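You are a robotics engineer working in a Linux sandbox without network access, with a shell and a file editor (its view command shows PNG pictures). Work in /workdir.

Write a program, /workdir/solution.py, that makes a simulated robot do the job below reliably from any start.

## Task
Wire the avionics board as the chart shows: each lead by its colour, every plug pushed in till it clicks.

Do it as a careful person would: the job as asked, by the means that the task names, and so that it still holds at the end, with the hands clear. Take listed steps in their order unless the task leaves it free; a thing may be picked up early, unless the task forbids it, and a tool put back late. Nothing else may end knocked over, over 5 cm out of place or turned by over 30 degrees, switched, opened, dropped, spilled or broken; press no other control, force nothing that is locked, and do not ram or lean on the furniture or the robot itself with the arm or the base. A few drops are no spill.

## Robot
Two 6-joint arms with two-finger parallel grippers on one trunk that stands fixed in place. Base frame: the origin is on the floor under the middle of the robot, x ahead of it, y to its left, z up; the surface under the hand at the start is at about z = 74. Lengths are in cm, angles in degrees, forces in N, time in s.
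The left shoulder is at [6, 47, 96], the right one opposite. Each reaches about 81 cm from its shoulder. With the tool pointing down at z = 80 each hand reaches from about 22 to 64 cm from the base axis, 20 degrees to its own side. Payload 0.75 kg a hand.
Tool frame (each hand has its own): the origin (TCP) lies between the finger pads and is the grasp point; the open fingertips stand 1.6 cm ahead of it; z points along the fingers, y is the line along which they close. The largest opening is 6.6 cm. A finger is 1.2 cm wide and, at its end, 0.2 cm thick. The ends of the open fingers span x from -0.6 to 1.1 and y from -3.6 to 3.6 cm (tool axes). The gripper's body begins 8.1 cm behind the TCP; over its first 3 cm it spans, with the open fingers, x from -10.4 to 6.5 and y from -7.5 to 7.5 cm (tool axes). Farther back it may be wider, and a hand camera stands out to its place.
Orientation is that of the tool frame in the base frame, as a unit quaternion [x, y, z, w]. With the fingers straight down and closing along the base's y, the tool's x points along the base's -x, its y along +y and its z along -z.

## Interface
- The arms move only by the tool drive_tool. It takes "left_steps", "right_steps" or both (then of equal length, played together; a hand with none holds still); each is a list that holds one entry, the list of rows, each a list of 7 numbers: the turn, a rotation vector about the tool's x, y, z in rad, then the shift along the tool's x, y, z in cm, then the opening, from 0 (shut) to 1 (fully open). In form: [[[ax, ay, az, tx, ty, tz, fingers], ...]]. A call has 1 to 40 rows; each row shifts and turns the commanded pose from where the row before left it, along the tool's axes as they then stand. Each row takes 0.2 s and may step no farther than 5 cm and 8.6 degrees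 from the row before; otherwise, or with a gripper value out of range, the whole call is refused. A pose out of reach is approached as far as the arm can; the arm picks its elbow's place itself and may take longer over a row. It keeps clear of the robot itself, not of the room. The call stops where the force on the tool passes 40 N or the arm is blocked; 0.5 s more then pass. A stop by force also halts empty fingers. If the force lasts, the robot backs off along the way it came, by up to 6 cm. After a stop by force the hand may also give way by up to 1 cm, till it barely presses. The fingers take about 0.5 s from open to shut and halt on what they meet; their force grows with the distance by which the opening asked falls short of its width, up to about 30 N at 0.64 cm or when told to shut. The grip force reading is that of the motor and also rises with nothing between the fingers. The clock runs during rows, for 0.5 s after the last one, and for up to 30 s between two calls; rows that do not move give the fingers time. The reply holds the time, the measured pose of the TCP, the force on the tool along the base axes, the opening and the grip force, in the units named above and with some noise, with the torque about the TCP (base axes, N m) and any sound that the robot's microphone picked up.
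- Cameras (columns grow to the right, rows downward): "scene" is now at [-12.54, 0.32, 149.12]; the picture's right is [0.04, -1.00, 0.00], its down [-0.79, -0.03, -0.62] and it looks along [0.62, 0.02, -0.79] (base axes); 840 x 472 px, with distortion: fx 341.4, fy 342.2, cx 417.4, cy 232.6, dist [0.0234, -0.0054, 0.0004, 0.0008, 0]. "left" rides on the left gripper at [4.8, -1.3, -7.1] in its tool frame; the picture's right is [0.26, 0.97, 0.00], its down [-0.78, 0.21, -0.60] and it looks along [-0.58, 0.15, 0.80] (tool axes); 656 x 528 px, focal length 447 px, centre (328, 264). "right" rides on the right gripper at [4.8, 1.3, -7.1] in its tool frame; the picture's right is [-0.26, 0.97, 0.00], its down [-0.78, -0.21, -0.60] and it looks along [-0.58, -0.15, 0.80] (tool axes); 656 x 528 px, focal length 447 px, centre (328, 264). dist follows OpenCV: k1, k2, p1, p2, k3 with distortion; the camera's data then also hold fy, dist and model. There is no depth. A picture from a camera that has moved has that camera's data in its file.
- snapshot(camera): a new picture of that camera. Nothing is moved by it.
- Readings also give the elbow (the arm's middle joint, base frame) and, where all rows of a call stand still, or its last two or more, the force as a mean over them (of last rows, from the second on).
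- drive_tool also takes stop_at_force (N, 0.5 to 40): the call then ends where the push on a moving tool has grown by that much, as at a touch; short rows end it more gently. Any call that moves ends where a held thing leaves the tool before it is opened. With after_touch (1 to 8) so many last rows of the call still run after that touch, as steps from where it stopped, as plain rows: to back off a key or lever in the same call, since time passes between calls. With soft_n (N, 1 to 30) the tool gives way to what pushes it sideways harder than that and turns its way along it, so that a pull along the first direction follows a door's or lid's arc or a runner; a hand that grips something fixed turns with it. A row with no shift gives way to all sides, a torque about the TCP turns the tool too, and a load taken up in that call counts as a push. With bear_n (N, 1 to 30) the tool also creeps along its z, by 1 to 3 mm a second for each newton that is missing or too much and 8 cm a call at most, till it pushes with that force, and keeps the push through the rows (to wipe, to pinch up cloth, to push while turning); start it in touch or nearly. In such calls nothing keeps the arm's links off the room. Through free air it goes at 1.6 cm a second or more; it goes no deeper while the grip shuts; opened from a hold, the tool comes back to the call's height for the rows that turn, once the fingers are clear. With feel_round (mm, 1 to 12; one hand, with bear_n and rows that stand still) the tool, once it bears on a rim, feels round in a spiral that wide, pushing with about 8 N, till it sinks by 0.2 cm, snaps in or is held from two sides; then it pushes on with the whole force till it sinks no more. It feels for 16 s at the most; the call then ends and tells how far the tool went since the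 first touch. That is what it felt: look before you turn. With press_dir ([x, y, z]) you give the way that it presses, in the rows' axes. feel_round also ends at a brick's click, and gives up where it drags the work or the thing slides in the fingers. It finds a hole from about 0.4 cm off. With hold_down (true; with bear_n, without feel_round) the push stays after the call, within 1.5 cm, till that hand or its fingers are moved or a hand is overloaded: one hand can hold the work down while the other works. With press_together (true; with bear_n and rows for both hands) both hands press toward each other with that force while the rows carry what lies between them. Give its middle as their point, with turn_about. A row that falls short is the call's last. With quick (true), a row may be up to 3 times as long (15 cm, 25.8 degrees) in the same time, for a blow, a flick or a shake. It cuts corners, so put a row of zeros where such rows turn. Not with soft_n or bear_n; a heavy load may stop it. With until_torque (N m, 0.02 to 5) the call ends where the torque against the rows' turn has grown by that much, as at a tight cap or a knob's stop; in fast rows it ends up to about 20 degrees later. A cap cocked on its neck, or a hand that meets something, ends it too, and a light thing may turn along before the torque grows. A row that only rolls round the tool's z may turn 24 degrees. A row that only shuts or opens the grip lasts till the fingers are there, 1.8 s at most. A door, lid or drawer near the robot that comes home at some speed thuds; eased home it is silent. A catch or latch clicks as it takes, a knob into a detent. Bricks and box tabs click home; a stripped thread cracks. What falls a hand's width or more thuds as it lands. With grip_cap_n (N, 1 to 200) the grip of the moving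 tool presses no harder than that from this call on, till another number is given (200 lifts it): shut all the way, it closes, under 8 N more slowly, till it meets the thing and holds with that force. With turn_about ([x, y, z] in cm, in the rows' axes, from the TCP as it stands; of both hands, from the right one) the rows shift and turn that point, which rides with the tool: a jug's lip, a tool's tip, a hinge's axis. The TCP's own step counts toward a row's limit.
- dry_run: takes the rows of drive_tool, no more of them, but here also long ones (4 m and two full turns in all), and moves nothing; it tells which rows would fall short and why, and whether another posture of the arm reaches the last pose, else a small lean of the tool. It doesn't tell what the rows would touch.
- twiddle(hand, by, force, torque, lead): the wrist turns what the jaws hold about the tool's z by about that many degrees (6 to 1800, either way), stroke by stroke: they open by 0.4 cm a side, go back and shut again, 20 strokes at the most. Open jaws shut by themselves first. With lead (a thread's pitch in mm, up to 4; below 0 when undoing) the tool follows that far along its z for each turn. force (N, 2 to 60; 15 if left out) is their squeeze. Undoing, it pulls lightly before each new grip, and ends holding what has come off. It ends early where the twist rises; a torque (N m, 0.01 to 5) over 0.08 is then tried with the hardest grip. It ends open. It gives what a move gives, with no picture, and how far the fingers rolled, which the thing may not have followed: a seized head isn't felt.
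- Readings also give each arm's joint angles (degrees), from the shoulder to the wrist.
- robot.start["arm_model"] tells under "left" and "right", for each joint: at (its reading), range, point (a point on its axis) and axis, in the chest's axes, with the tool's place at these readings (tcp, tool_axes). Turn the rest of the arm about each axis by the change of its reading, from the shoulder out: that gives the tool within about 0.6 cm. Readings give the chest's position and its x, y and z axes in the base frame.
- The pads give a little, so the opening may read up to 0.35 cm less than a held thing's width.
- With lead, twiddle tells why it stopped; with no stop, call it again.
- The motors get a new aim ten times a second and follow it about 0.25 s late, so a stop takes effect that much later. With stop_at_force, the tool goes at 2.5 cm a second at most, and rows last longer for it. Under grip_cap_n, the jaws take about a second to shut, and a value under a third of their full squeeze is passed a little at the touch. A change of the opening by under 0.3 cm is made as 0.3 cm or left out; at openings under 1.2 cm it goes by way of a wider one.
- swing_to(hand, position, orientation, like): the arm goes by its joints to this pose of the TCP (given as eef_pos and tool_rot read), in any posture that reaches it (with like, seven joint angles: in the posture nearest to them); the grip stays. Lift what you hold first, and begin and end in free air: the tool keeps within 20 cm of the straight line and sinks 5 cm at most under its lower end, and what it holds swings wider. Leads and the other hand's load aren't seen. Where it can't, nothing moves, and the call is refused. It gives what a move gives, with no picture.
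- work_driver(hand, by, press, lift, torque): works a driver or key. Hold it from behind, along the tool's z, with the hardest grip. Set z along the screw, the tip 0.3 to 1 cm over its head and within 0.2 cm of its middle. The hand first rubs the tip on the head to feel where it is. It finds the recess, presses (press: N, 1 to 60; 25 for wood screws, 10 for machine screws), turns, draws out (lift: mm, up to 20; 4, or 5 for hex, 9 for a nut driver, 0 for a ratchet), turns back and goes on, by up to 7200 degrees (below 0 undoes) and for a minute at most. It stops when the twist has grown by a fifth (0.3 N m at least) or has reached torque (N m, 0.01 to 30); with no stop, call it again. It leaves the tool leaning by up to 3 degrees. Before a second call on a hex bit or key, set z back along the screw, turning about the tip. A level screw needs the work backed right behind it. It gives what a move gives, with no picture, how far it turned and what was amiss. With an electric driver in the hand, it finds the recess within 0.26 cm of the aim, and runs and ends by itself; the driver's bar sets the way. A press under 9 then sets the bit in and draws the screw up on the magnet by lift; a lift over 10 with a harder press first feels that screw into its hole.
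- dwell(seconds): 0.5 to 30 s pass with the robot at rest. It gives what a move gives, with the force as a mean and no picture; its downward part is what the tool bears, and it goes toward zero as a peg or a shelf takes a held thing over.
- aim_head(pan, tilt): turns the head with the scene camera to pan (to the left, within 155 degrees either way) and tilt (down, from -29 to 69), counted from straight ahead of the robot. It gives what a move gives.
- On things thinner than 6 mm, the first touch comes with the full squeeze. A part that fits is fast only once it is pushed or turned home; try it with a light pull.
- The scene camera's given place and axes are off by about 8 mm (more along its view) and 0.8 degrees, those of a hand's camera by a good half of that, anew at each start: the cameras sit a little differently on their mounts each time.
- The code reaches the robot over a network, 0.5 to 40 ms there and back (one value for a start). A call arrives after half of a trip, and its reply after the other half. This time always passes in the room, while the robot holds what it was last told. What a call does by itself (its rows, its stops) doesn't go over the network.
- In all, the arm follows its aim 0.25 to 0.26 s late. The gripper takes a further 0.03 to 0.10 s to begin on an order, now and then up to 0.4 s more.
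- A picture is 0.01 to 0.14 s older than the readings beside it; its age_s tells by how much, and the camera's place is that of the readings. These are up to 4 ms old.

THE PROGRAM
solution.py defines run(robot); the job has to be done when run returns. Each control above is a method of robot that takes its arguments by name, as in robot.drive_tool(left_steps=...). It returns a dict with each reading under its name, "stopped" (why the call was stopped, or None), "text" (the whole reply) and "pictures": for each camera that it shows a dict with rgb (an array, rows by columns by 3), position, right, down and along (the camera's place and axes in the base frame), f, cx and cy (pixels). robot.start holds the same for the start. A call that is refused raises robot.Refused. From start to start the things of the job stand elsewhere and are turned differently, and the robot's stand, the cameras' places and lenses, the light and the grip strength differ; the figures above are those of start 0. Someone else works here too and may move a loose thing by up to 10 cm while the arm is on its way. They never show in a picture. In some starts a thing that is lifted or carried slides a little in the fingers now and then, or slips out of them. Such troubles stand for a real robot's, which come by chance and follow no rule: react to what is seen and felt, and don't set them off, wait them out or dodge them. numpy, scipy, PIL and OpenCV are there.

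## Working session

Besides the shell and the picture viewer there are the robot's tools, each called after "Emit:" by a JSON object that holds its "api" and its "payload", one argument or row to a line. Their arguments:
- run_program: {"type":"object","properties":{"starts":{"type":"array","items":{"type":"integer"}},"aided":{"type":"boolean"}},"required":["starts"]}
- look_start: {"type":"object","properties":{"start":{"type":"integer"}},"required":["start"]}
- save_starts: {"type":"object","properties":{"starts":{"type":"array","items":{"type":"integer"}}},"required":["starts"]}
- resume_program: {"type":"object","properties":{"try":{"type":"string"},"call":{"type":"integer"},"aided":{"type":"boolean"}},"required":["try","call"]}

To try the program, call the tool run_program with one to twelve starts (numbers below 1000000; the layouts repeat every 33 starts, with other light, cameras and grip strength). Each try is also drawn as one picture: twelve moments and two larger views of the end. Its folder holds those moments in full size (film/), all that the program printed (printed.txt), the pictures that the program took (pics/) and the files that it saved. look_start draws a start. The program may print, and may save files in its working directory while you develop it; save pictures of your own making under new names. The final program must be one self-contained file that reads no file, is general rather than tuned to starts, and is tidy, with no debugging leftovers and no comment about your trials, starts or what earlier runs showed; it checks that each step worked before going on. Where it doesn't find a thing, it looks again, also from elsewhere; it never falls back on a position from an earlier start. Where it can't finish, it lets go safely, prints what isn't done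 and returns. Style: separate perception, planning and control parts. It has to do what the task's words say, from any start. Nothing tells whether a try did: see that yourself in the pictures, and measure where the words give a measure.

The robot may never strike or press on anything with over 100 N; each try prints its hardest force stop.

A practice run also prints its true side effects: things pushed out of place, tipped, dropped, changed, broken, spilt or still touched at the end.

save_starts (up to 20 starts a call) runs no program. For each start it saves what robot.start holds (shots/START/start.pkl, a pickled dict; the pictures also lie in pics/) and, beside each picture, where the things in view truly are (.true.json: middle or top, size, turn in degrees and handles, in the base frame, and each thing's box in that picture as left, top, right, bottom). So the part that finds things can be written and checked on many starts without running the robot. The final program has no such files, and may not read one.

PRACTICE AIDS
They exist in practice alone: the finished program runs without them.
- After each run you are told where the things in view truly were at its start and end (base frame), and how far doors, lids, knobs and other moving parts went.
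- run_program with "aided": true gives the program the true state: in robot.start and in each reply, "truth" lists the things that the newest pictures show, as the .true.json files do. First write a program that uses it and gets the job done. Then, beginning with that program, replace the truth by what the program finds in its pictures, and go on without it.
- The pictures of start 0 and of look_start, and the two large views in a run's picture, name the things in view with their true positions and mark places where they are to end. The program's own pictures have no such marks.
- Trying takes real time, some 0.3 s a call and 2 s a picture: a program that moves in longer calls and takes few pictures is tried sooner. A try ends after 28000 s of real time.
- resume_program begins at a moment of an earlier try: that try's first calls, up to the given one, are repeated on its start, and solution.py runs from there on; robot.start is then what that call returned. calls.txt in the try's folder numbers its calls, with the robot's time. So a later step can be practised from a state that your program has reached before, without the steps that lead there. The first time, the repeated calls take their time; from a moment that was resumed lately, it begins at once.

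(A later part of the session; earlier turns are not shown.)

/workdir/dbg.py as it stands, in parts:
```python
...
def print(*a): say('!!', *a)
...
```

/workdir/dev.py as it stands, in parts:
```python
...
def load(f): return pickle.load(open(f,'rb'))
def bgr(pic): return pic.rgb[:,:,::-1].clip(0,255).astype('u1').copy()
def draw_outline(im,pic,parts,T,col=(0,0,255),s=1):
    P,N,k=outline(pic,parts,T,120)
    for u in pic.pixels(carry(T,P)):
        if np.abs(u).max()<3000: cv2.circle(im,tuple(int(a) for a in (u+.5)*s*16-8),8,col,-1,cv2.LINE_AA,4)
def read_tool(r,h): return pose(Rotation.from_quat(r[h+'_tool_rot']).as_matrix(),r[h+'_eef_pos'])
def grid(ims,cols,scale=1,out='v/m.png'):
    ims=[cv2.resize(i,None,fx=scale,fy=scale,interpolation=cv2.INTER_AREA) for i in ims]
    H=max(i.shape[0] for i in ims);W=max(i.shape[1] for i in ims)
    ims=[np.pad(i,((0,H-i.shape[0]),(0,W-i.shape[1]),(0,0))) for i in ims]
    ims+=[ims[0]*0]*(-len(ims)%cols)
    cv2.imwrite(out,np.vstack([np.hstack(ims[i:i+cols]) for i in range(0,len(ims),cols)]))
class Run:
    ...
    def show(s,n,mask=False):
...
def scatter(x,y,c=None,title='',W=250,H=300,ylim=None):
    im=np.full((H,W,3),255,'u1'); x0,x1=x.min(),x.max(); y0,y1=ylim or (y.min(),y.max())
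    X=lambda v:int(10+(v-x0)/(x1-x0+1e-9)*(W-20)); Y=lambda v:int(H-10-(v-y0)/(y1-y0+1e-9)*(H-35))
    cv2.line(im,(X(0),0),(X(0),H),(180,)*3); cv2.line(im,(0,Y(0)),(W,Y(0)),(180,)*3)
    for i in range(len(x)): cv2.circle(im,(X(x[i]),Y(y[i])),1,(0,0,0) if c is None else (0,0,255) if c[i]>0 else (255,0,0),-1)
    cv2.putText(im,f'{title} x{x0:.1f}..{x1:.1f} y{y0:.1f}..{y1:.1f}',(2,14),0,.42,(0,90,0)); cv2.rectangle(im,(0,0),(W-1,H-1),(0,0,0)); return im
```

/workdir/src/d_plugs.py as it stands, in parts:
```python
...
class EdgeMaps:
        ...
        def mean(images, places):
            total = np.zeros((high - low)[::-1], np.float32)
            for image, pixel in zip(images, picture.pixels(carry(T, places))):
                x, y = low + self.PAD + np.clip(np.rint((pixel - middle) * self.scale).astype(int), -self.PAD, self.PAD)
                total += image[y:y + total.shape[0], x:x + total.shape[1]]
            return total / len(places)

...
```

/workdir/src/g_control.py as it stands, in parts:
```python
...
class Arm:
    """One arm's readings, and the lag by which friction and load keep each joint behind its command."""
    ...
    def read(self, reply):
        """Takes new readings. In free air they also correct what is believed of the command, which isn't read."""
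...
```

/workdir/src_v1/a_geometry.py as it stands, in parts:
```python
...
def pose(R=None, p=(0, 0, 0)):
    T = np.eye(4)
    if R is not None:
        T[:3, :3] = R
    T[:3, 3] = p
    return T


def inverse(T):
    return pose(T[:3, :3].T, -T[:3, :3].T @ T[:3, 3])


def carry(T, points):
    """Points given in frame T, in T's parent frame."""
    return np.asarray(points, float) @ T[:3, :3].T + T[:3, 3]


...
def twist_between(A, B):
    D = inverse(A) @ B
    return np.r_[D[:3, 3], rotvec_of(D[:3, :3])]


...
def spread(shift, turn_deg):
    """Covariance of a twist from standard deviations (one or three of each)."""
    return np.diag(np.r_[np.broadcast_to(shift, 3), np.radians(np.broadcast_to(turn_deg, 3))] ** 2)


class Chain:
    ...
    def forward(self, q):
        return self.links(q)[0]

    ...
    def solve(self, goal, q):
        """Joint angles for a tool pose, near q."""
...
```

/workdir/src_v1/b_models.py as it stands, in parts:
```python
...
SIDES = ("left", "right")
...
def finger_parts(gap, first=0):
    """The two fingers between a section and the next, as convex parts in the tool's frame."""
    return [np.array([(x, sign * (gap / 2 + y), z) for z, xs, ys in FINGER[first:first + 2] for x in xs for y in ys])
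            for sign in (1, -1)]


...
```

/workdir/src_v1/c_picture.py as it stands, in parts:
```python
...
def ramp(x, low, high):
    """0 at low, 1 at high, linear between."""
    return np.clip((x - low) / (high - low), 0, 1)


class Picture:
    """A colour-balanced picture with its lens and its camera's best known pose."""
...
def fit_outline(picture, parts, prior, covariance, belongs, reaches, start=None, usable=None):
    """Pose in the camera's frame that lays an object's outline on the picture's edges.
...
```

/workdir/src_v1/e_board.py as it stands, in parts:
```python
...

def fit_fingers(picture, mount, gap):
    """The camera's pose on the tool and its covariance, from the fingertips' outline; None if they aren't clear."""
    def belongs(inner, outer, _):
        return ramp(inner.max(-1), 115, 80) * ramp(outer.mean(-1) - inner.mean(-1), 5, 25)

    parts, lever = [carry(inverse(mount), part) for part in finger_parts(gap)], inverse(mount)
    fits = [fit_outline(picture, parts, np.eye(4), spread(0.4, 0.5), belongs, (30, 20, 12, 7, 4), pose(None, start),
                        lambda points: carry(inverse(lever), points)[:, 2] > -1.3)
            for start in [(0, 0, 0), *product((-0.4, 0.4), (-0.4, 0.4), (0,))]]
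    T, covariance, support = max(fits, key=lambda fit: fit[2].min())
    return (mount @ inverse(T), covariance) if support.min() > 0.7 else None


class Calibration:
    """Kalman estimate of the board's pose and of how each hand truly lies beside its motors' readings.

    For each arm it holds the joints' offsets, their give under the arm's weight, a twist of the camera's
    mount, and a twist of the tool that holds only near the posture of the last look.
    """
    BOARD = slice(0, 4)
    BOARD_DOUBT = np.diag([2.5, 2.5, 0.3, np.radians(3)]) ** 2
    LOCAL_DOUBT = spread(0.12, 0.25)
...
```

```bash
cd /workdir; for s in 4 1 2 3 11; do echo "== $s"; grep -E "PLUG_IN|\*|>>|!!|settled|RESULT" runs/014_start$s/dbg.txt | cut -c1-330 | sed 's/  */ /g'; done; for s in 6 9 16; do echo == $s; tail -8 runs/014_start$s/dbg.txt | cut -c1-200; done
```

```text
== 4
 86 c56 PLUG_IN yellow left CH1
 103 c63 settled 3 [ 0.01 -0.1 0.06] az -100 q [ 39. 43. 88. 73. 43. -114.]
 103 c65 * start pic 28 tip [-0.15 -0.07 -0.09] turn [ 0.2 -0.1 -0. ] F [-2.9 3.2 1.8] true ([40.2, 0.7, 79.6], 1) 
 110 c66 >> the left tool went since the first touch: [0.02, 0.1, -1.31] | heard: snap | stopped in row 3 (left hand): it sank and bears again, or is held from two sides; the commanded pose is now the measured one
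 110 c67 * {'bear_n': 15, 'feel_round': 3} pic 29 tip [ 0.03 -0.07 -1.45] turn [-0.6 -1.6 0.3] F [-1.9 2.5 1. ] true ([40.3, 0.8, 78.3], 1) CLICK
 116 c70 PLUG_IN yellow right AILERON
 122 c75 settled 2 [0. 0.07 0.04] az 30 q [ 61. 59. 57. -52. 31. 77.]
 122 c77 * start pic 31 tip [ 0.07 -0. 0.13] turn [-0. -0.2 -0.1] F [-1.4 -1.4 0.8] true ([45.3, 11.0, 79.8], 0) 
 135 c78 >> the right tool went since the first touch: [0.15, 0.11, -0.99] | stopped in row 3 (right hand): it sank and bears again, or is held from two sides; the commanded pose is now the measured one
 135 c79 * {'bear_n': 15, 'feel_round': 3} pic 32 tip [ 0.45 0.24 -1.45] turn [ 0.4 -3.6 -0.1] F [-3.6 -4.1 2.8] true ([45.3, 11.1, 78.6], 2) 
 148 c80 >> the right tool went since the first touch: [0.07, 0.08, -0.71] | heard: snap | stopped in row 3 (right hand): it sank and bears again, or is held from two sides; the commanded pose is now the measured one
 148 c81 * {'bear_n': 22, 'feel_round': 2} pic 33 tip [ 0.8 0.38 -2.13] turn [ 1.9 -7.7 -0.3] F [-2.2 -3.6 2.7] true ([45.4, 11.1, 78.3], 4) CLICK
 154 c84 RESULT yellow True
== 1
 75 c55 PLUG_IN yellow left AILERON
 82 c60 settled 2 [ 0.06 -0.02 0.06] az -0 q [ 49. 45. 86. -82. 36. 114.]
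 83 c62 * start pic 27 tip [ 0.05 -0.01 -0.13] turn [-0. -0.3 -0.1] F [-0.8 -0.7 1.5] true ([55.3, 11.0, 79.5], 2) 
 84 c64 * own 5 pic 28 tip [ 0.12 0.06 -0.34] turn [ 0. -0.3 -0.2] F [-1.6 0.9 5.5] true ([55.4, 11.0, 79.3], 2) 
 102 c65 >> the left tool went since the first touch: [0.01, -0.03, -0.57]
 102 c66 * {'bear_n': 15, 'feel_round': 1} pic 29 tip [ 0.1 0.02 -1.02] turn [-1. 0.3 -0.9] F [5.3 0.1 5.3] true ([55.4, 11.0, 78.6], 2) 
 105 c67 >> the left tool went since the first touch: [-0.03, -0.05, -0.36] | heard: snap | stopped in row 3 (left hand): it sank and bears again, or is held from two sides; the commanded pose is now the measured one
 105 c68 * {'bear_n': 22, 'feel_round': 2} pic 30 tip [ 0.12 0.06 -1.41] turn [-2.2 -0.6 -1.3] F [-3.3 2.9 2.9] true ([55.3, 11.0, 78.3], 1) CLICK
 110 c71 PLUG_IN yellow right CH1
 116 c75 settled 1 [-0.06 -0.03 0.05] az 1 q [ 59. 58. 56. -55. 51. 89.]
 117 c77 * start pic 32 tip [ 0.02 -0.02 -0.09] turn [ 0.2 0.2 -0. ] F [-2.8 -4.7 1.9] true ([50.2, 0.8, 79.5], 1) 
 118 c79 * own 5 pic 33 tip [ 0.09 0.01 -0.39] turn [-0.1 -0.1 0.2] F [-2.5 -4. 4.8] true ([50.3, 0.8, 79.3], 0) 
 120 c80 >> the right tool went since the first touch: [0.05, 0.05, -0.54] | stopped in row 3 (right hand): it sank and bears again, or is held from two sides; the commanded pose is now the measured one
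 120 c81 * {'bear_n': 15, 'feel_round': 1} pic 34 tip [ 0.19 0.04 -0.95] turn [-0.1 -0.9 -0.4] F [-1.2 -2.5 1.3] true ([50.4, 0.8, 78.7], 2) 
 128 c82 >> the right tool went since the first touch: [-0.03, -0.03, -0.54] | heard: snap | stopped in row 3 (right hand): it sank and bears again, or is held from two sides; the commanded pose is now the measured one
 128 c83 * {'bear_n': 22, 'feel_round': 2} pic 35 tip [ 0.33 0.03 -1.47] turn [-0.3 -3.3 0.1] F [-1.1 -3.1 2.6] true ([50.3, 0.8, 78.3], 1) CLICK
 134 c86 RESULT yellow True
== 2
 78 c58 PLUG_IN blue left CH4
 86 c65 settled 4 [-0.07 0.01 0.01] az -100 q [ 47. 56. 61. 60. 46. -89.]
 87 c67 * start pic 28 tip [ 0.1 -0.1 0.17] turn [-0. -0.1 0.3] F [-2.9 3.7 2.2] true ([40.4, -8.9, 79.8], 0) 
 88 c69 * own 5 pic 29 tip [ 0.32 -0.17 -0.01] turn [-0.6 -0.2 0.6] F [-0.4 0.3 3.8] true ([40.6, -8.9, 79.6], 1) 
 91 c71 * {'bear_n': 15, 'soft_n': 1} pic 30 tip [ 0.38 -0.38 -0.05] turn [-1.1 -1.2 0.2] F [ 1.7 0.5 14.3] true ([40.6, -9.1, 79.6], 1) 
 93 c73 * {'bear_n': 22, 'soft_n': 1} pic 31 tip [ 0.32 -0.68 -0.14] turn [-1.4 -1.8 0.5] F [-3.3 4.1 20.8] true ([40.6, -9.4, 79.6], 8) 
 110 c74 >> the left tool went since the first touch: [-0.36, -0.06, -0.52]
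 110 c75 * {'bear_n': 15, 'feel_round': 1} pic 32 tip [-0.13 -0.6 -0.71] turn [1.4 0.3 1.3] F [-4.8 0.3 9.8] true ([40.2, -9.4, 79.2], 16) 
 127 c76 >> the left tool went since the first touch: [0.05, -0.01, -0.1]
 127 c77 * {'bear_n': 22, 'feel_round': 2} pic 33 tip [-0.06 -0.66 -0.77] turn [-0. -0.1 -0.4] F [-0.7 1. 11.8] true ([40.2, -9.4, 79.2], 16) 
 144 c78 >> the left tool went since the first touch: [0.02, 0.59, -0.7]
 144 c79 * {'bear_n': 28, 'feel_round': 3} pic 34 tip [ 0.03 -0.04 -1.47] turn [-1. 0.3 0.1] F [-0.5 0.1 10.9] true ([40.3, -8.7, 78.7], 1) 
 146 c81 * {'bear_n': 1, 'soft_n': 1} pic 35 tip [ 0.01 -0.01 -1.46] turn [-0.8 0.8 0.4] F [ 1.8 -4.1 2. ] true ([40.3, -8.7, 78.7], 1) 
== 3
 79 c56 PLUG_IN orange left CH3
 92 c61 settled 2 [ 0.02 0.03 -0.1 ] az -100 q [ 40. 58. 57. 60. 52. -93.]
 93 c63 * start pic 28 tip [ 0.19 -0.07 0.16] turn [-0.1 -0.2 -0. ] F [-4.6 4. 1.7] true ([45.5, -5.7, 79.8], 1) 
 95 c65 * own 4 pic 29 tip [ 0.28 -0.06 -0.04] turn [-0.4 -0.3 -0.1] F [-3.2 2.7 7.2] true ([45.6, -5.6, 79.6], 1) 
 96 c67 * own 9 pic 30 tip [ 0.3 -0.07 -0.05] turn [-0.5 -0.4 -0.3] F [-3.4 2.7 12.7] true ([45.6, -5.6, 79.6], 1) 
 97 c69 * own 15 pic 31 tip [ 0.3 -0.08 -0.06] turn [-0.5 -0.4 -0.3] F [ 1.1 1.2 19.8] true ([45.6, -5.6, 79.6], 1) 
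 98 c71 * own 21 pic 32 tip [ 0.3 -0.08 -0.06] turn [-0.7 -0.4 -0.2] F [ 2.7 -2.1 23.8] true ([45.6, -5.6, 79.6], 1) 
 100 c73 * own 27 pic 33 tip [ 0.31 -0.07 -0.07] turn [-0.7 -0.3 -0.1] F [-3.8 2.9 28.1] true ([45.6, -5.6, 79.6], 1) 
 101 c75 * own 33 pic 34 tip [ 0.31 -0.08 -0.08] turn [-0.7 -0.3 -0.1] F [-1.8 2.6 36.2] true ([45.6, -5.6, 79.6], 1) 
 104 c76 >> the left tool went since the first touch: [0.29, 2.55, -1.9] | stopped in row 3 (left hand): it sank and bears again, or is held from two sides; the commanded pose is now the measured one
 104 c77 * {'bear_n': 15, 'feel_round': 1} pic 35 tip [ 0.47 2.83 -2. ] turn [ 0.9 4.2 -2.6] F [-2.4 1.2 1. ] true ([45.8, -3.4, 78.4], 64) 
 122 c78 >> the left tool went since the first touch: [0.19, -0.01, -0.02]
 122 c79 * {'bear_n': 22, 'feel_round': 2} pic 36 tip [ 0.88 2.53 -2.03] turn [ 0.1 2.7 -1.1] F [ 2.3 -1.9 7.7] true ([46.2, -3.6, 78.4], 66) 
 139 c80 >> the left tool went since the first touch: [-0.51, 0.02, 0.01]
 139 c81 * {'bear_n': 28, 'feel_round': 3} pic 37 tip [ 0.3 2.6 -2.04] turn [ 1.4 3. -1.2] F [-8. 6.7 12.3] true ([45.6, -3.6, 78.4], 65) 
 141 c83 * {'bear_n': 1, 'soft_n': 1} pic 38 tip [ 0.26 2.66 -2. ] turn [ 1. 3.1 -1.4] F [ 3.1 -5.4 4.9] true ([45.6, -3.5, 78.4], 65) 
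== 11
 72 c52 !! yellow lead: the hanging plug is not to be seen
 86 c62 PLUG_IN yellow left AILERON
 92 c66 settled 1 [ 0.02 -0.09 -0.01] az -1 q [ 47. 46. 84. -78. 38. 112.]
 92 c68 * start pic 30 tip [-0.02 0.03 -0.1 ] turn [ 0.1 -0.3 0.4] F [ 0.5 -0.2 1.1] true ([55.3, 11.0, 79.5], 1) 
 94 c70 * own 4 pic 31 tip [ 0.01 0.01 -0.35] turn [0.1 0.1 0.2] F [-1.3 2.3 5.8] true ([55.3, 11.0, 79.3], 1) 
 95 c72 * own 9 pic 32 tip [ 0.01 0.04 -0.84] turn [0.2 0.1 0.2] F [-0.9 0.1 8.1] true ([55.3, 11.0, 78.8], 1) 
 96 c73 >> heard: snap
 96 c74 * own 15 pic 33 tip [ 0.02 0.02 -1.42] turn [0. 0.1 0. ] F [ 0.2 0. 16.7] true ([55.3, 11.0, 78.3], 1) CLICK
 98 c76 * {'bear_n': 1, 'soft_n': 1} pic 34 tip [-0.14 0.07 -1.41] turn [-0.2 1.8 0.4] F [ 2.5 -1.9 4.3] true ([55.3, 11.0, 78.3], 0) CLICK
 103 c79 PLUG_IN yellow right CH1
 108 c83 settled 1 [ 0.07 -0.05 0.08] az -1 q [ 60. 58. 56. -57. 50. 94.]
 109 c85 * start pic 36 tip [ 0.01 -0.07 -0.17] turn [ 0.3 0. -0. ] F [-1. -2.8 3.3] true ([50.3, 0.7, 79.5], 0) 
 110 c87 * own 4 pic 37 tip [ 0.05 -0.01 -0.4 ] turn [ 0. 0.2 -0.3] F [-1.2 -2.9 4.8] true ([50.3, 0.8, 79.3], 0) 
 112 c89 * own 9 pic 38 tip [ 0.08 -0.01 -0.86] turn [ 0. 0.3 -0. ] F [-1.2 -3.3 7.5] true ([50.3, 0.8, 78.8], 1) 
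 113 c90 >> heard: snap
 113 c91 * own 15 pic 39 tip [ 0.08 0.01 -1.45] turn [-0.2 0.2 0.1] F [ 0. 0.8 14.1] true ([50.3, 0.8, 78.2], 1) CLICK
 115 c93 * {'bear_n': 1, 'soft_n': 1} pic 40 tip [-0.08 -0.02 -1.45] turn [0.2 1.4 0.1] F [3.6 4.5 5.4] true ([50.2, 0.8, 78.3], 2) CLICK
 120 c96 RESULT yellow True
== 6
   79 c56 PLAN orange
   79 c56   plan 0.3 left CH3 {'left': 'plug', 'right': 'plug'}
   79 c56 PLUG_IN orange left CH3
   79 c56 !! orange lead: no free way for the left and right hand
   79 c56 RECOVER orange
   97 c60 RESULT orange False
   97 c61   pic 27 scene
   97 c61 real 259.25764775276184
== 9
   78 c56 PLAN orange
   78 c56   plan 0.3 left CH3 {'left': 'plug', 'right': 'plug'}
   78 c56 PLUG_IN orange left CH3
   78 c56 !! orange lead: no free way for the left and right hand
   78 c56 RECOVER orange
   95 c60 RESULT orange False
   95 c61   pic 27 scene
   95 c61 real 238.13347792625427
== 16
  File "solution.py", line 1259, in get_ready
    self.measure_mount(side)
    ~~~~~~~~~~~~~~~~~~^^^^^^
  File "solution.py", line 1231, in measure_mount
    raise Setback(f"the {side} camera doesn't show its fingertips")
<run_path>.Setback: the right camera doesn't show its fingertips

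   29 c24 real 69.08378863334656
```

```bash
cd /workdir; cat > t19.py <<'E'
exec(open('dev.py').read())
rows=[]
for d in sorted(glob.glob('runs/01[234]_*')):
    if not os.path.exists(d+'/log.pkl'): continue
    log,_=load(d+'/log.pkl')
    for side in SIDES:
        prev=None; last=np.zeros(6)
        for e in log:
            if e[0]=='arm' and e[2]==side and 'after' in e[3]:
                a=e[3]
                if prev is not None and not a['pressing'] and not prev['pressing'] and np.linalg.norm(a['w'][:3])<14:
                    dc=np.degrees(a['cmd']-prev['after']); dq=np.degrees(a['q']-a['q0'])
                    if abs(dc).max()>1e-3 and abs(dq).max()<4:
                        tau=a['J'].T@np.r_[a['w'][:3]/100,a['w'][3:]]; tau0=prev['J'].T@np.r_[prev['w'][:3]/100,prev['w'][3:]]
                        rows.append((dc,dq,last.copy(),tau,tau0))
                dq=np.degrees(a['q']-a['q0']); last=np.where(abs(dq)>.05,np.sign(dq),last); prev=a
dc,dq,last,tau,tau0=map(np.array,zip(*rows)); print(len(dc))
K=np.array([6,4.6,5.5,1.25,2.9,.25]); ims=[]
for sgn in (1,-1):
  for j in range(6):
    m=(last[:,j]==sgn)&(abs(dc[:,j])<(3 if j==1 else 1.6))
    ims.append(scatter(dc[m,j],dq[m,j],None,f'j{j} last{sgn}',ylim=(-1.5,1.5)))
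for j in range(6):
    m=abs(dq[:,j])<1.5; ims.append(scatter(dq[m,j],tau[m,j]/K[j],last[m,j],f'lag j{j}'))
grid(ims,6)
E
python t19.py
```

```text
231
```

View /workdir/v/m.png

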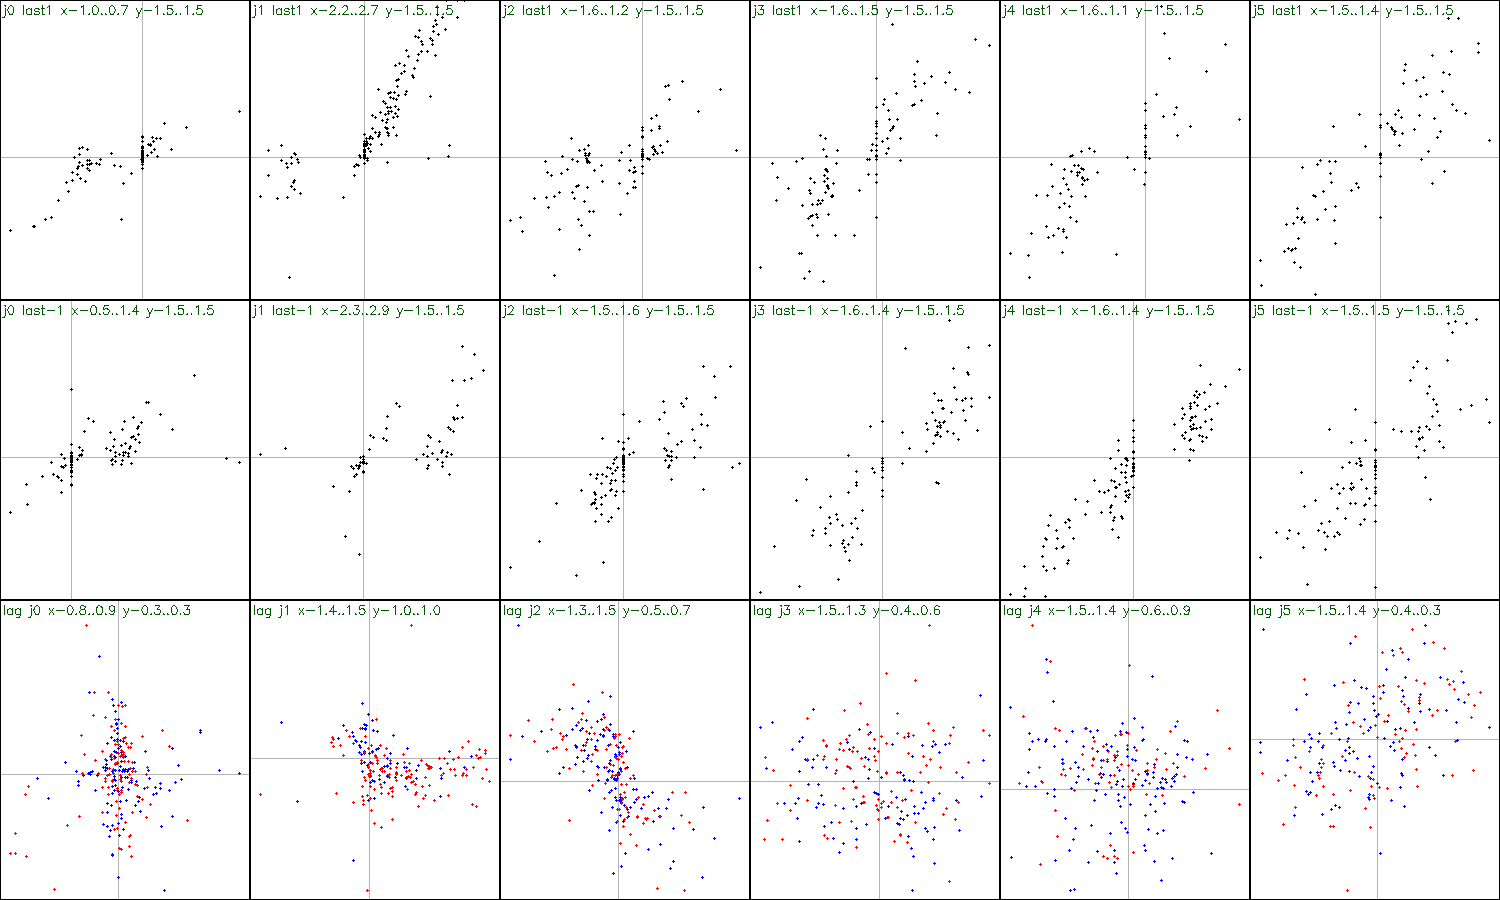

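```bash
cd /workdir; cat > t20.py <<'E'
exec(open('dev.py').read())
out=[]; out2=[]
for d in sorted(glob.glob('runs/01[34]_*')):
    if not os.path.exists(d+'/log.pkl'): continue
    log,_=load(d+'/log.pkl'); st=load('shots/%s/start.pkl'%d.split('start')[1])
    ch={h:Arm(h,st).chain for h in SIDES}
    def cp(m): return pose(Rotation.from_matrix(np.column_stack([m['right'],m['down'],m['along']])).as_matrix(),m['position'])
    M={h:inverse(read_tool(st,h))@cp(st['pictures'][h]) for h in SIDES}
    last={}; tprev=None; calls={e[1]:e[3] for e in log if e[0]=='call'}
    for e in log:
        if e[0]=='arm': last[e[2]]=(e[1],e[3])
        if e[0]=='look':
            L=e[2]; h=L['side']; T=cp(L['meta'])@inverse(M[h]); q=ch[h].solve(T,L['q']); a=last[h][1]
            out.append((np.degrees(q-L['q']),np.degrees(a['q']-a['q0']),T[:3,3]-ch[h].forward(L['q'])[:3,3],L['meta'].get('age_s',0)))
    # creep of an arm that is left alone
    for h in SIDES:
        seq=[(e[1],e[3]) for e in log if e[0]=='arm' and e[2]==h]
        for i in range(len(seq)-3):
            if abs(seq[i][1]['driven']).sum()>3 and all(abs(seq[i+k][1]['driven']).sum()==0 and not seq[i+k][1]['pressing'] for k in (1,2,3)):
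                out2.append([[calls[seq[i+k][0]]['t']-calls[seq[i][0]]['t'],*np.degrees(seq[i+k][1]['q']-seq[i][1]['q'])*seq[i][1]['driven']] for k in (1,2,3)])
dq,mv,dp,age=map(np.array,zip(*out)); print(len(dq),'pic-vs-reading deg rms',dq.std(0),'cm',dp.std(0),np.percentile(np.linalg.norm(dp,axis=1),[50,90,99]),'age',age.mean())
o=np.array(out2); print(len(o)); print(np.median(o,0)); print(o[:,:,1:].std(0))
m=o[:,0,0]<2; print(m.sum()); print(np.median(o[m],0))
E
python t20.py
```

```text
566 pic-vs-reading deg rms [0.04 0.07 0.12 0.14 0.11 0.15] cm [0.03 0.03 0.03] [0.05 0.08 0.11] age 0.053134275618374555
109
[[1.6  0.02 0.06 0.12 0.03 0.06 0.04]
 [4.2  0.02 0.08 0.16 0.07 0.08 0.04]
 [6.4  0.03 0.12 0.19 0.05 0.11 0.04]]
[[0.06 0.3  0.58 0.31 0.72 0.99]
 [0.19 0.38 0.65 0.83 0.83 1.61]
 [0.19 0.38 0.67 0.81 0.84 1.58]]
60
[[1.2  0.02 0.05 0.09 0.03 0.06 0.03]
 [2.65 0.03 0.07 0.13 0.07 0.07 0.04]
 [3.65 0.04 0.12 0.15 0.05 0.1  0.04]]
```

```bash
cd /workdir; cat runs/014_start16/dbg.txt | head -20 | cut -c1-150; ls runs/014_start16/pics/*.png | tr '\n' ' '; grep -B3 -A6 "not to be seen" runs/014_start11/dbg.txt | cut -c1-170; for s in 4 12; do grep -E " NO " runs/013_start$s/dbg.txt | head -5; done
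```

```text
   29 c24 ~~~~~~~~~~^^
  File "solution.py", line 1259, in get_ready
    self.measure_mount(side)
    ~~~~~~~~~~~~~~~~~~^^^^^^
  File "solution.py", line 1231, in measure_mount
    raise Setback(f"the {side} camera doesn't show its fingertips")
<run_path>.Setback: the right camera doesn't show its fingertips

   29 c24 real 69.08378863334656
runs/014_start16/pics/000_left.png runs/014_start16/pics/000_right.png runs/014_start16/pics/000_scene.png runs/014_start16/pics/001_left.png runs/014_start16/pics/002_right.png runs/014_start16/pics/005_scene.png runs/014_start16/pics/006_left.png runs/014_start16/pics/008_left.png runs/014_start16/pics/011_left.png runs/014_start16/pics/013_left.png runs/014_start16/pics/016_left.png runs/014_start16/pics/018_left.png runs/014_start16/pics/021_right.png runs/014_start16/pics/023_right.png runs/014_start16/pics/025_right.png runs/014_start16/pics/028_right.png    60 c46 PASS_FREE_END yellow left plug
   70 c50   pic 23 mark 0.98 at [42.34  2.26 91.94] moved [-1.93 -2.38 -0.46] tilt 4  err [-0.38 -0.15 -0.11] 5
   72 c52   pic 24 NO yellow expected [42.34  2.26 91.94]
   72 c52 !! yellow lead: the hanging plug is not to be seen
   72 c52 RECOVER yellow
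   77 c54 PLAN yellow
   77 c54   plan 1.3 right CH1 {'right': 'plug', 'left': 'plug'}
   77 c54 PASS_FREE_END yellow left plug
   81 c56   pic 25 mark 0.96 at [43.26  6.03 91.66] moved [-1.05  1.49 -0.82] tilt 1  err [ 0.06  0.33 -0.09] 4
   83 c58   pic 26 mark 0.97 at [43.29  5.8  91.63] moved [ 0.03 -0.23 -0.03] tilt 1  err [ 0.09  0.1  -0.12] 4
  100 c62   pic 27 NO white expected [30.3  10.99 80.16]
  100 c62   pic 27 NO white expected [30.3  10.99 80.16]
  103 c65   pic 28 NO white expected [30.47 10.87 80.68]
  103 c65   pic 28 NO white expected [30.47 10.87 80.68]
  106 c68   pic 29 NO white expected [30.42 10.93 80.25]
   72 c49   pic 22 NO white expected [34.81 -4.93 92.04]
   95 c63   pic 27 NO white expected [36.57  1.18 80.25]
   95 c63   pic 27 NO white expected [36.57  1.18 80.25]
   98 c66   pic 28 NO white expected [36.56  0.72 80.91]
   98 c66   pic 28 NO white expected [36.56  0.72 80.91]
```

```bash
cd /workdir; cat > t18.py <<'E'
exec(open('dev.py').read())
ims=[cv2.imread(f'runs/014_start16/pics/{n}.png')[::-1,::-1].copy() for n in ('021_right','025_right')]
ims+=[Run('014_start11').show(24),Run('013_start4').show(27),Run('013_start12').show(22),Run('013_start12').show(27)]
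grid(ims,3,.8)
E
python t18.py
```

```text
(no output)
```

View /workdir/v/m.png

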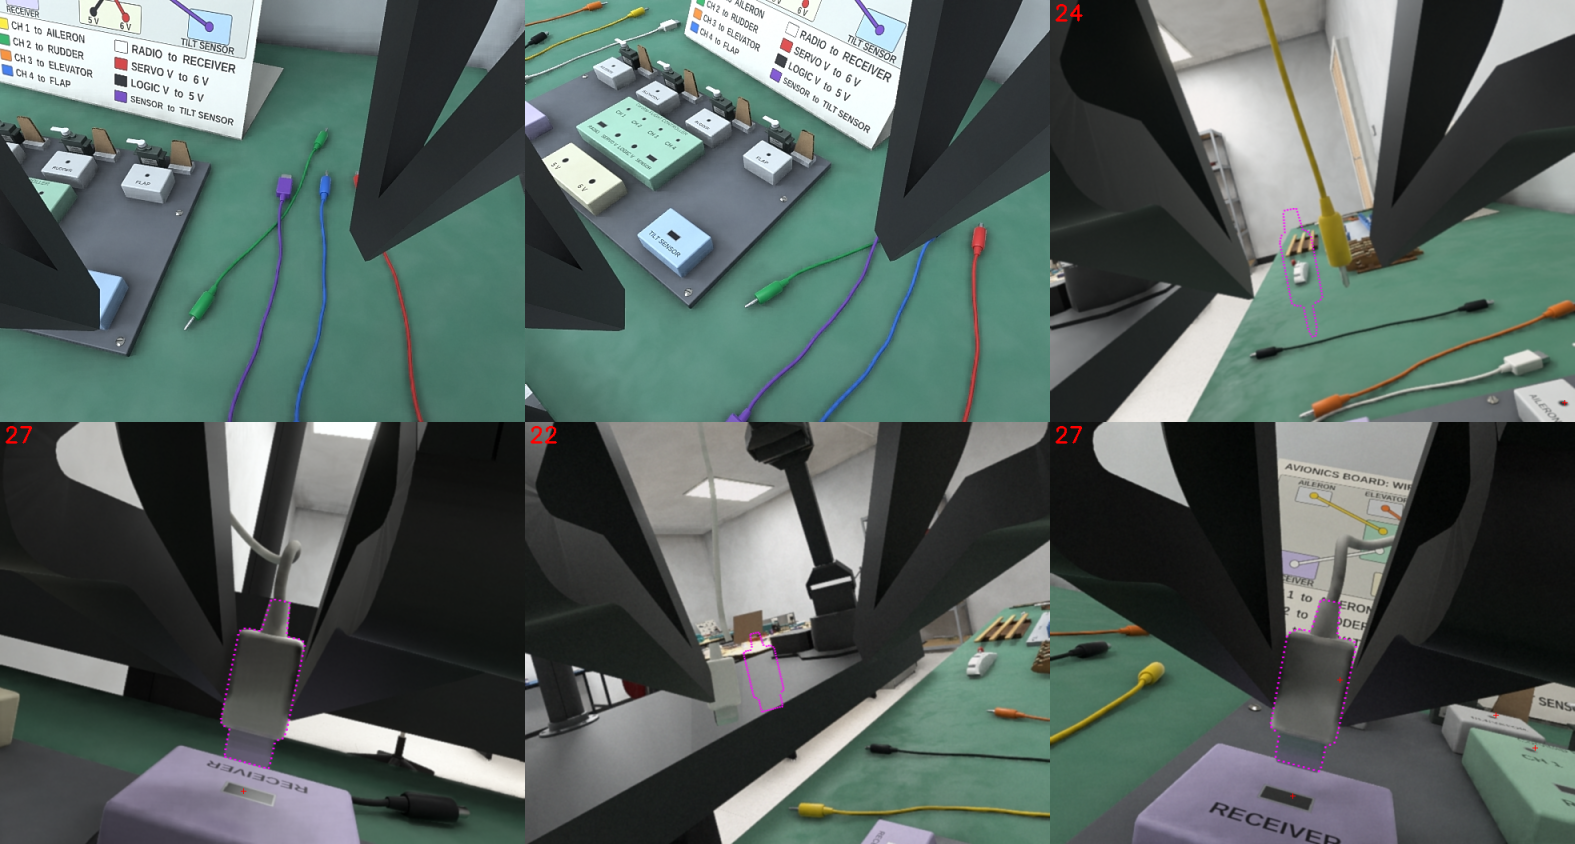

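```bash
cd /workdir; sed -n '/PLUG_IN/,$p' runs/013_start5/dbg.txt | head -32 | cut -c1-170 | sed 's/  */ /g'; cat > t18.py <<'E'
exec(open('dev.py').read())
r=Run('013_start5'); ims=[r.show(n) for n in (26,27,28)]
st=load('shots/16/start.pkl'); M=inverse(read_tool(st,'right'))@Picture(st['pictures']['right']).pose
for n in ('021_right','025_right','023_right'):
    j=json.load(open(f'runs/014_start16/pics/{n}.json')); p=Picture({**st['pictures']['right'],'rgb':cv2.imread(f'runs/014_start16/pics/{n}.png')[:,:,::-1],'f':j.get('f',j.get('focal',447))})
    def belongs(inner, outer, _):
        return ramp(inner.max(-1), 115, 80) * ramp(outer.mean(-1) - inner.mean(-1), 5, 25)
    parts, lever = [carry(inverse(M), part) for part in finger_parts(6.59)], inverse(M)
    fits = [fit_outline(p, parts, np.eye(4), spread(0.4, 0.5), belongs, (30, 20, 12, 7, 4), pose(None, start),
                        lambda points: carry(inverse(lever), points)[:, 2] > -1.3)
            for start in [(0, 0, 0), *product((-0.4, 0.4), (-0.4, 0.4), (0,))]]
    print([(f[2],f[0][:3,3]) for f in fits])
    T=max(fits, key=lambda fit: fit[2].min())[0]; im=bgr(p); draw_outline(im,p,parts,T); ims.append(im[::-1,::-1].copy())
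print(j.keys())
grid(ims,3,.8)
E
python t18.py
```

```text
 73 c56 PLUG_IN purple right TILT SENSOR
 81 c60 pic 26 mark 0.81 at [ 40.99 -18.83 80.22] moved [-0.1 -0. -0. ] tilt 1 roll 0
 81 c60 hold right True [-0.24 -0. 1.2 ] slant 51 gap 1.59
 81 c60 pic 26 right sockets 1 shift [ 0.01 -0.26 -0.03]
 84 c63 settled 3 [ 0.01 -0.01 0.01] az 0 q [ 57. 29. 123. -99. 42. 146.]
 86 c65 press 4 from [-0.03 -0.13 -0.1 ] tip [ 0.07 -0.14 -0.14] turn [ 0.2 -0.2 0.2] F [2.6 1.1 5.2] gap 1.59
 87 c66 press 9 tip [ 0.05 -0.13 -0.22] turn [ 0. -0.2 -0.1] F [6.4 3.4 8.1] gap 1.59
 88 c67 press 15 tip [ 0.06 -0.11 -0.29] turn [ 0. -0.1 0.4] F [ 7.6 4.8 12.5] gap 1.59
 90 c70 pic 27 mark 0.86 at [ 41.27 -18.42 80.06] moved [ 0.15 -0.01 0.01] tilt 0 roll 0
 90 c70 hold right True [-0.34 -0.01 1.31] slant 50 gap 1.59
 90 c70 pic 27 right sockets 0 shift [0. 0. 0.]
 93 c74 settled 4 [0.01 0.06 0.17] az 0 q [ 57. 29. 123. -98. 42. 145.]
 95 c76 press 4 from [0.05 0.15 0.13] tip [ 0.04 0.03 -0.15] turn [-0.1 -0.1 0.1] F [3. 2.5 7.2] gap 1.59
 96 c77 press 9 tip [ 0.05 -0.02 -0.14] turn [-0.1 -0.1 0.2] F [ 6.4 4.2 10.8] gap 1.59
 97 c78 press 15 tip [ 0.07 -0.06 -0.16] turn [-0. -0.1 0.1] F [ 5.6 3.8 15.2] gap 1.59
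 99 c81 pic 28 mark 0.71 at [ 41.09 -18.53 80.07] moved [-0.01 -0.01 0.05] tilt 3 roll 0
 99 c81 hold right True [-0.37 -0.01 1.26] slant 47 gap 1.59
 99 c81 pic 28 right sockets 0 shift [0. 0. 0.]
 101 c83 settled 2 [-0.01 0.09 -0.03] az -0 q [ 56. 28. 122. -93. 39. 139.]
 103 c85 press 4 from [0.03 0.17 0.12] tip [ 0. 0.06 -0.11] turn [-0.1 -0.2 0. ] F [4.3 3.8 7.8] gap 1.59
 104 c86 press 9 tip [ 0.08 -0.1 -0.22] turn [-0.3 0.1 0.1] F [5.8 3.2 9.5] gap 1.59
 106 c87 press 15 tip [ 0.09 -0.11 -0.3 ] turn [-0.3 0.1 -0. ] F [ 8.4 5.4 12.3] gap 1.59
 108 c90 pic 29 mark 0.66 at [ 40.83 -18.34 80.2 ] moved [ 0. -0.01 0.02] tilt 3 roll 0
 108 c90 hold right True [-0.38 -0.01 1.24] slant 44 gap 1.59
 108 c90 pic 29 right sockets 1 shift [ 0.02 -0. 0.04]
 111 c94 settled 4 [ 0.2 -0. 0.07] az -0 q [ 55. 27. 121. -87. 36. 132.]
 113 c96 press 4 from [ 0.18 -0.16 -0.13] tip [ 0.17 -0.16 -0.15] turn [ 0.4 -0. -0.3] F [ 3.7 -0.1 6.2] gap 1.59
 114 c97 press 9 tip [ 0.18 -0.17 -0.16] turn [ 0.2 -0.2 0. ] F [ 5.7 3.3 10.1] gap 1.59
 115 c98 press 15 tip [ 0.17 -0.16 -0.16] turn [ 0.1 -0.1 0.2] F [ 6. 4.5 12.9] gap 1.59
 117 c101 pic 30 mark 0.68 at [ 41.1 -18.49 80.07] moved [ 0.01 -0.01 -0.01] tilt 1 roll 0
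 117 c101 hold right True [-0.38 -0.01 1.25] slant 43 gap 1.59
 117 c101 pic 30 right sockets 1 shift [-0.01 0.03 0. ]
[(array([0.04, 0.89]), array([ 0.48, -0.24,  0.22])), (array([0.37, 0.16]), array([-0.04, -0.39, -0.1 ])), (array([0.  , 0.68]), array([-0.19,  0.21,  0.01])), (array([0.43, 1.  ]), array([ 0.59, -0.16, -0.62])), (array([0.03, 0.89]), array([ 0.48, -0.25,  0.24]))]
[(array([0.04, 0.89]), array([ 0.48, -0.24,  0.21])), (array([0.33, 0.19]), array([-0.02, -0.37, -0.18])), (array([0.07, 0.79]), array([-0.17,  0.25, -0.04])), (array([0.46, 1.  ]), array([ 0.53, -0.24, -0.39])), (array([0.04, 0.89]), array([ 0.53, -0.22,  0.03]))]
[(array([0.1 , 0.89]), array([ 0.53, -0.21,  0.08])), (array([0.3, 0.1]), array([-0.02, -0.37, -0.19])), (array([0.03, 0.48]), array([0.01, 0.08, 0.06])), (array([0.39, 1.  ]), array([ 0.53, -0.24, -0.41])), (array([0.07, 0.89]), array([ 0.5 , -0.22,  0.19]))]
dict_keys(['position', 'right', 'down', 'along', 'f', 'cx', 'cy', 'age_s'])
```

View /workdir/v/m.png

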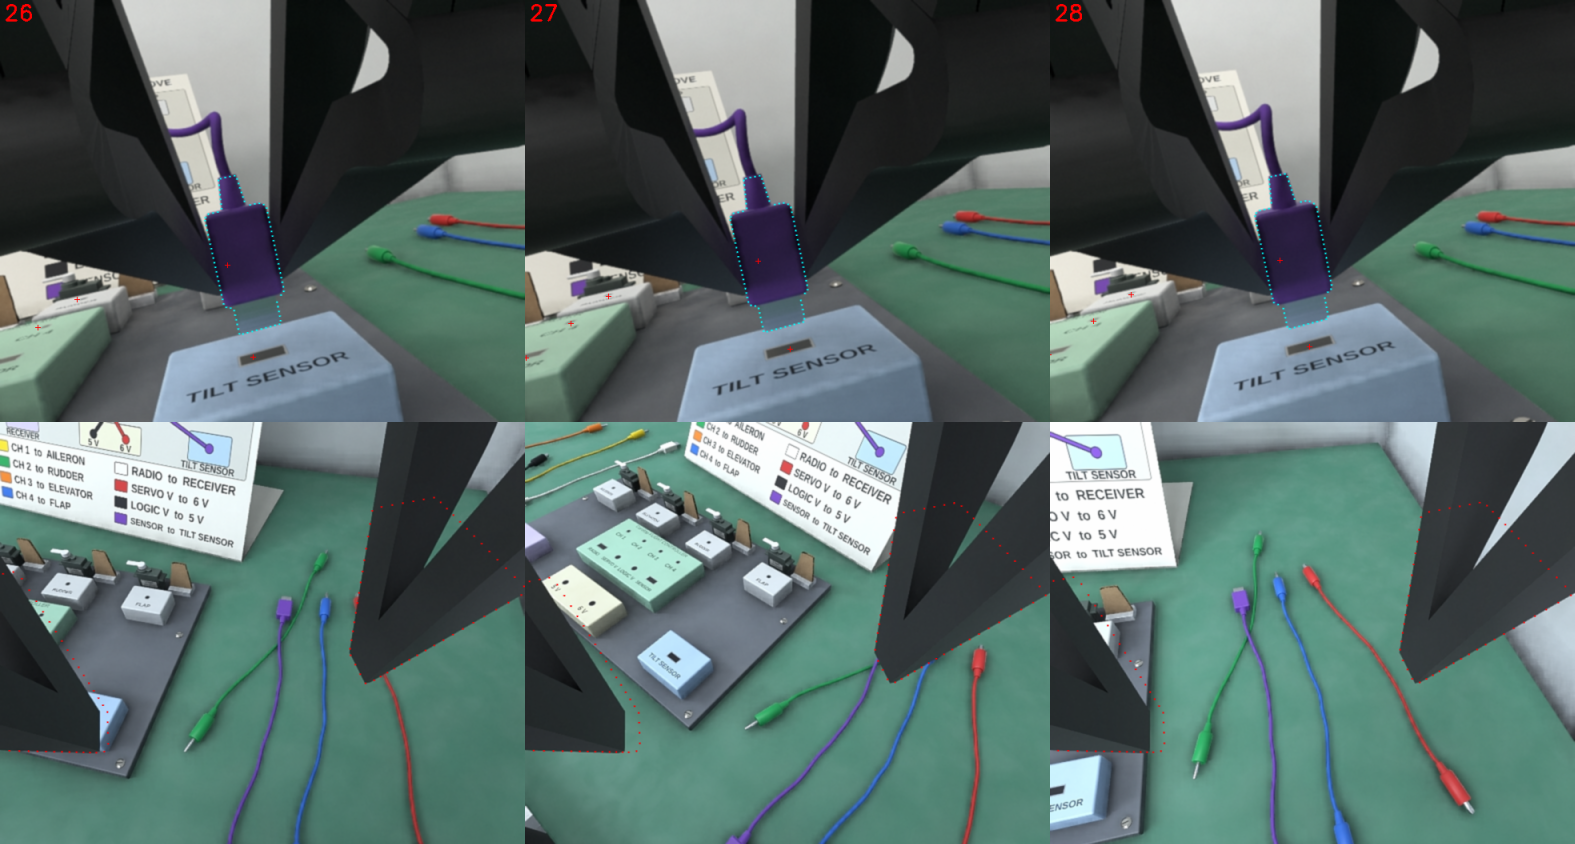

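```bash
cd /workdir; python - <<'E'
s=open('src/e_board.py').read()
a=s.index('def fit_fingers'); b=s.index('class Calibration')
s=s[:a]+'''def fit_fingers(picture, mount, gap):
    """The camera's pose on the tool and its covariance, from the fingertips' outline; None if they aren't clear."""
    def belongs(inner, outer, _):
        return ramp(inner.max(-1), 115, 80) * ramp(outer.mean(-1) - inner.mean(-1), 5, 25)

    def near_tip(points):
        return carry(mount, points)[:, 2] > -1.3

    parts, best = [carry(inverse(mount), part) for part in finger_parts(gap)], (0.7, None)
    starts = product((0, -0.45, 0.45, -0.9, 0.9), (0, -0.45, 0.45, -0.9, 0.9), (0, -0.7, 0.7, -1.4, 1.4))
    for start in sorted(starts, key=lambda shift: np.linalg.norm(np.divide(shift, (1, 1, 1.6)))):
        T, covariance, support = fit_outline(picture, parts, np.eye(4), spread((0.4, 0.4, 0.7), 0.5), belongs,
                                             (30, 20, 12, 7, 4), pose(None, start), near_tip)
        if support.min() > best[0]:
            best = (support.min(), (mount @ inverse(T), covariance))
        if best[0] > 0.85:
            break
    return best[1]


'''+s[b:]
open('src/e_board.py','w').write(s)
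E
cat > t21.py <<'E'
exec(open('dev.py').read())
res=[]
for n in range(33):
    st=load(f'shots/{n}/start.pkl')
    for h in SIDES:
        p=Picture(st['pictures'][h]); M=inverse(read_tool(st,h))@p.pose; t=time.time(); f=fit_fingers(p,M,st[h+'_finger_gap'])
        if f is None: print(n,h,'none',round(time.time()-t,1))
        else: res.append(np.r_[twist_between(M,f[0])*[1,1,1,57,57,57],time.time()-t])
res=np.array(res); print(len(res),res.mean(0),res.std(0),abs(res).max(0))
st=load('shots/16/start.pkl'); M=inverse(read_tool(st,'right'))@Picture(st['pictures']['right']).pose
for n in ('021_right','025_right','023_right'):
    p=Picture({**st['pictures']['right'],'rgb':cv2.imread(f'runs/014_start16/pics/{n}.png')[:,:,::-1]}); f=fit_fingers(p,M,6.59); print(f and twist_between(M,f[0])*[1,1,1,57,57,57])
E
python t21.py
```

```text
15 left none 3.7
65 [-0.04 -0.03  0.1  -0.02  0.01 -0.02  0.68] [0.27 0.26 0.49 0.21 0.19 0.26 1.29] [0.67 0.56 1.11 0.6  0.48 0.57 3.77]
[-0.66  0.05  0.86 -0.28 -0.48  0.39]
[-0.66  0.06  0.86 -0.26 -0.46  0.39]
[-0.66  0.06  0.86 -0.24 -0.45  0.39]
```

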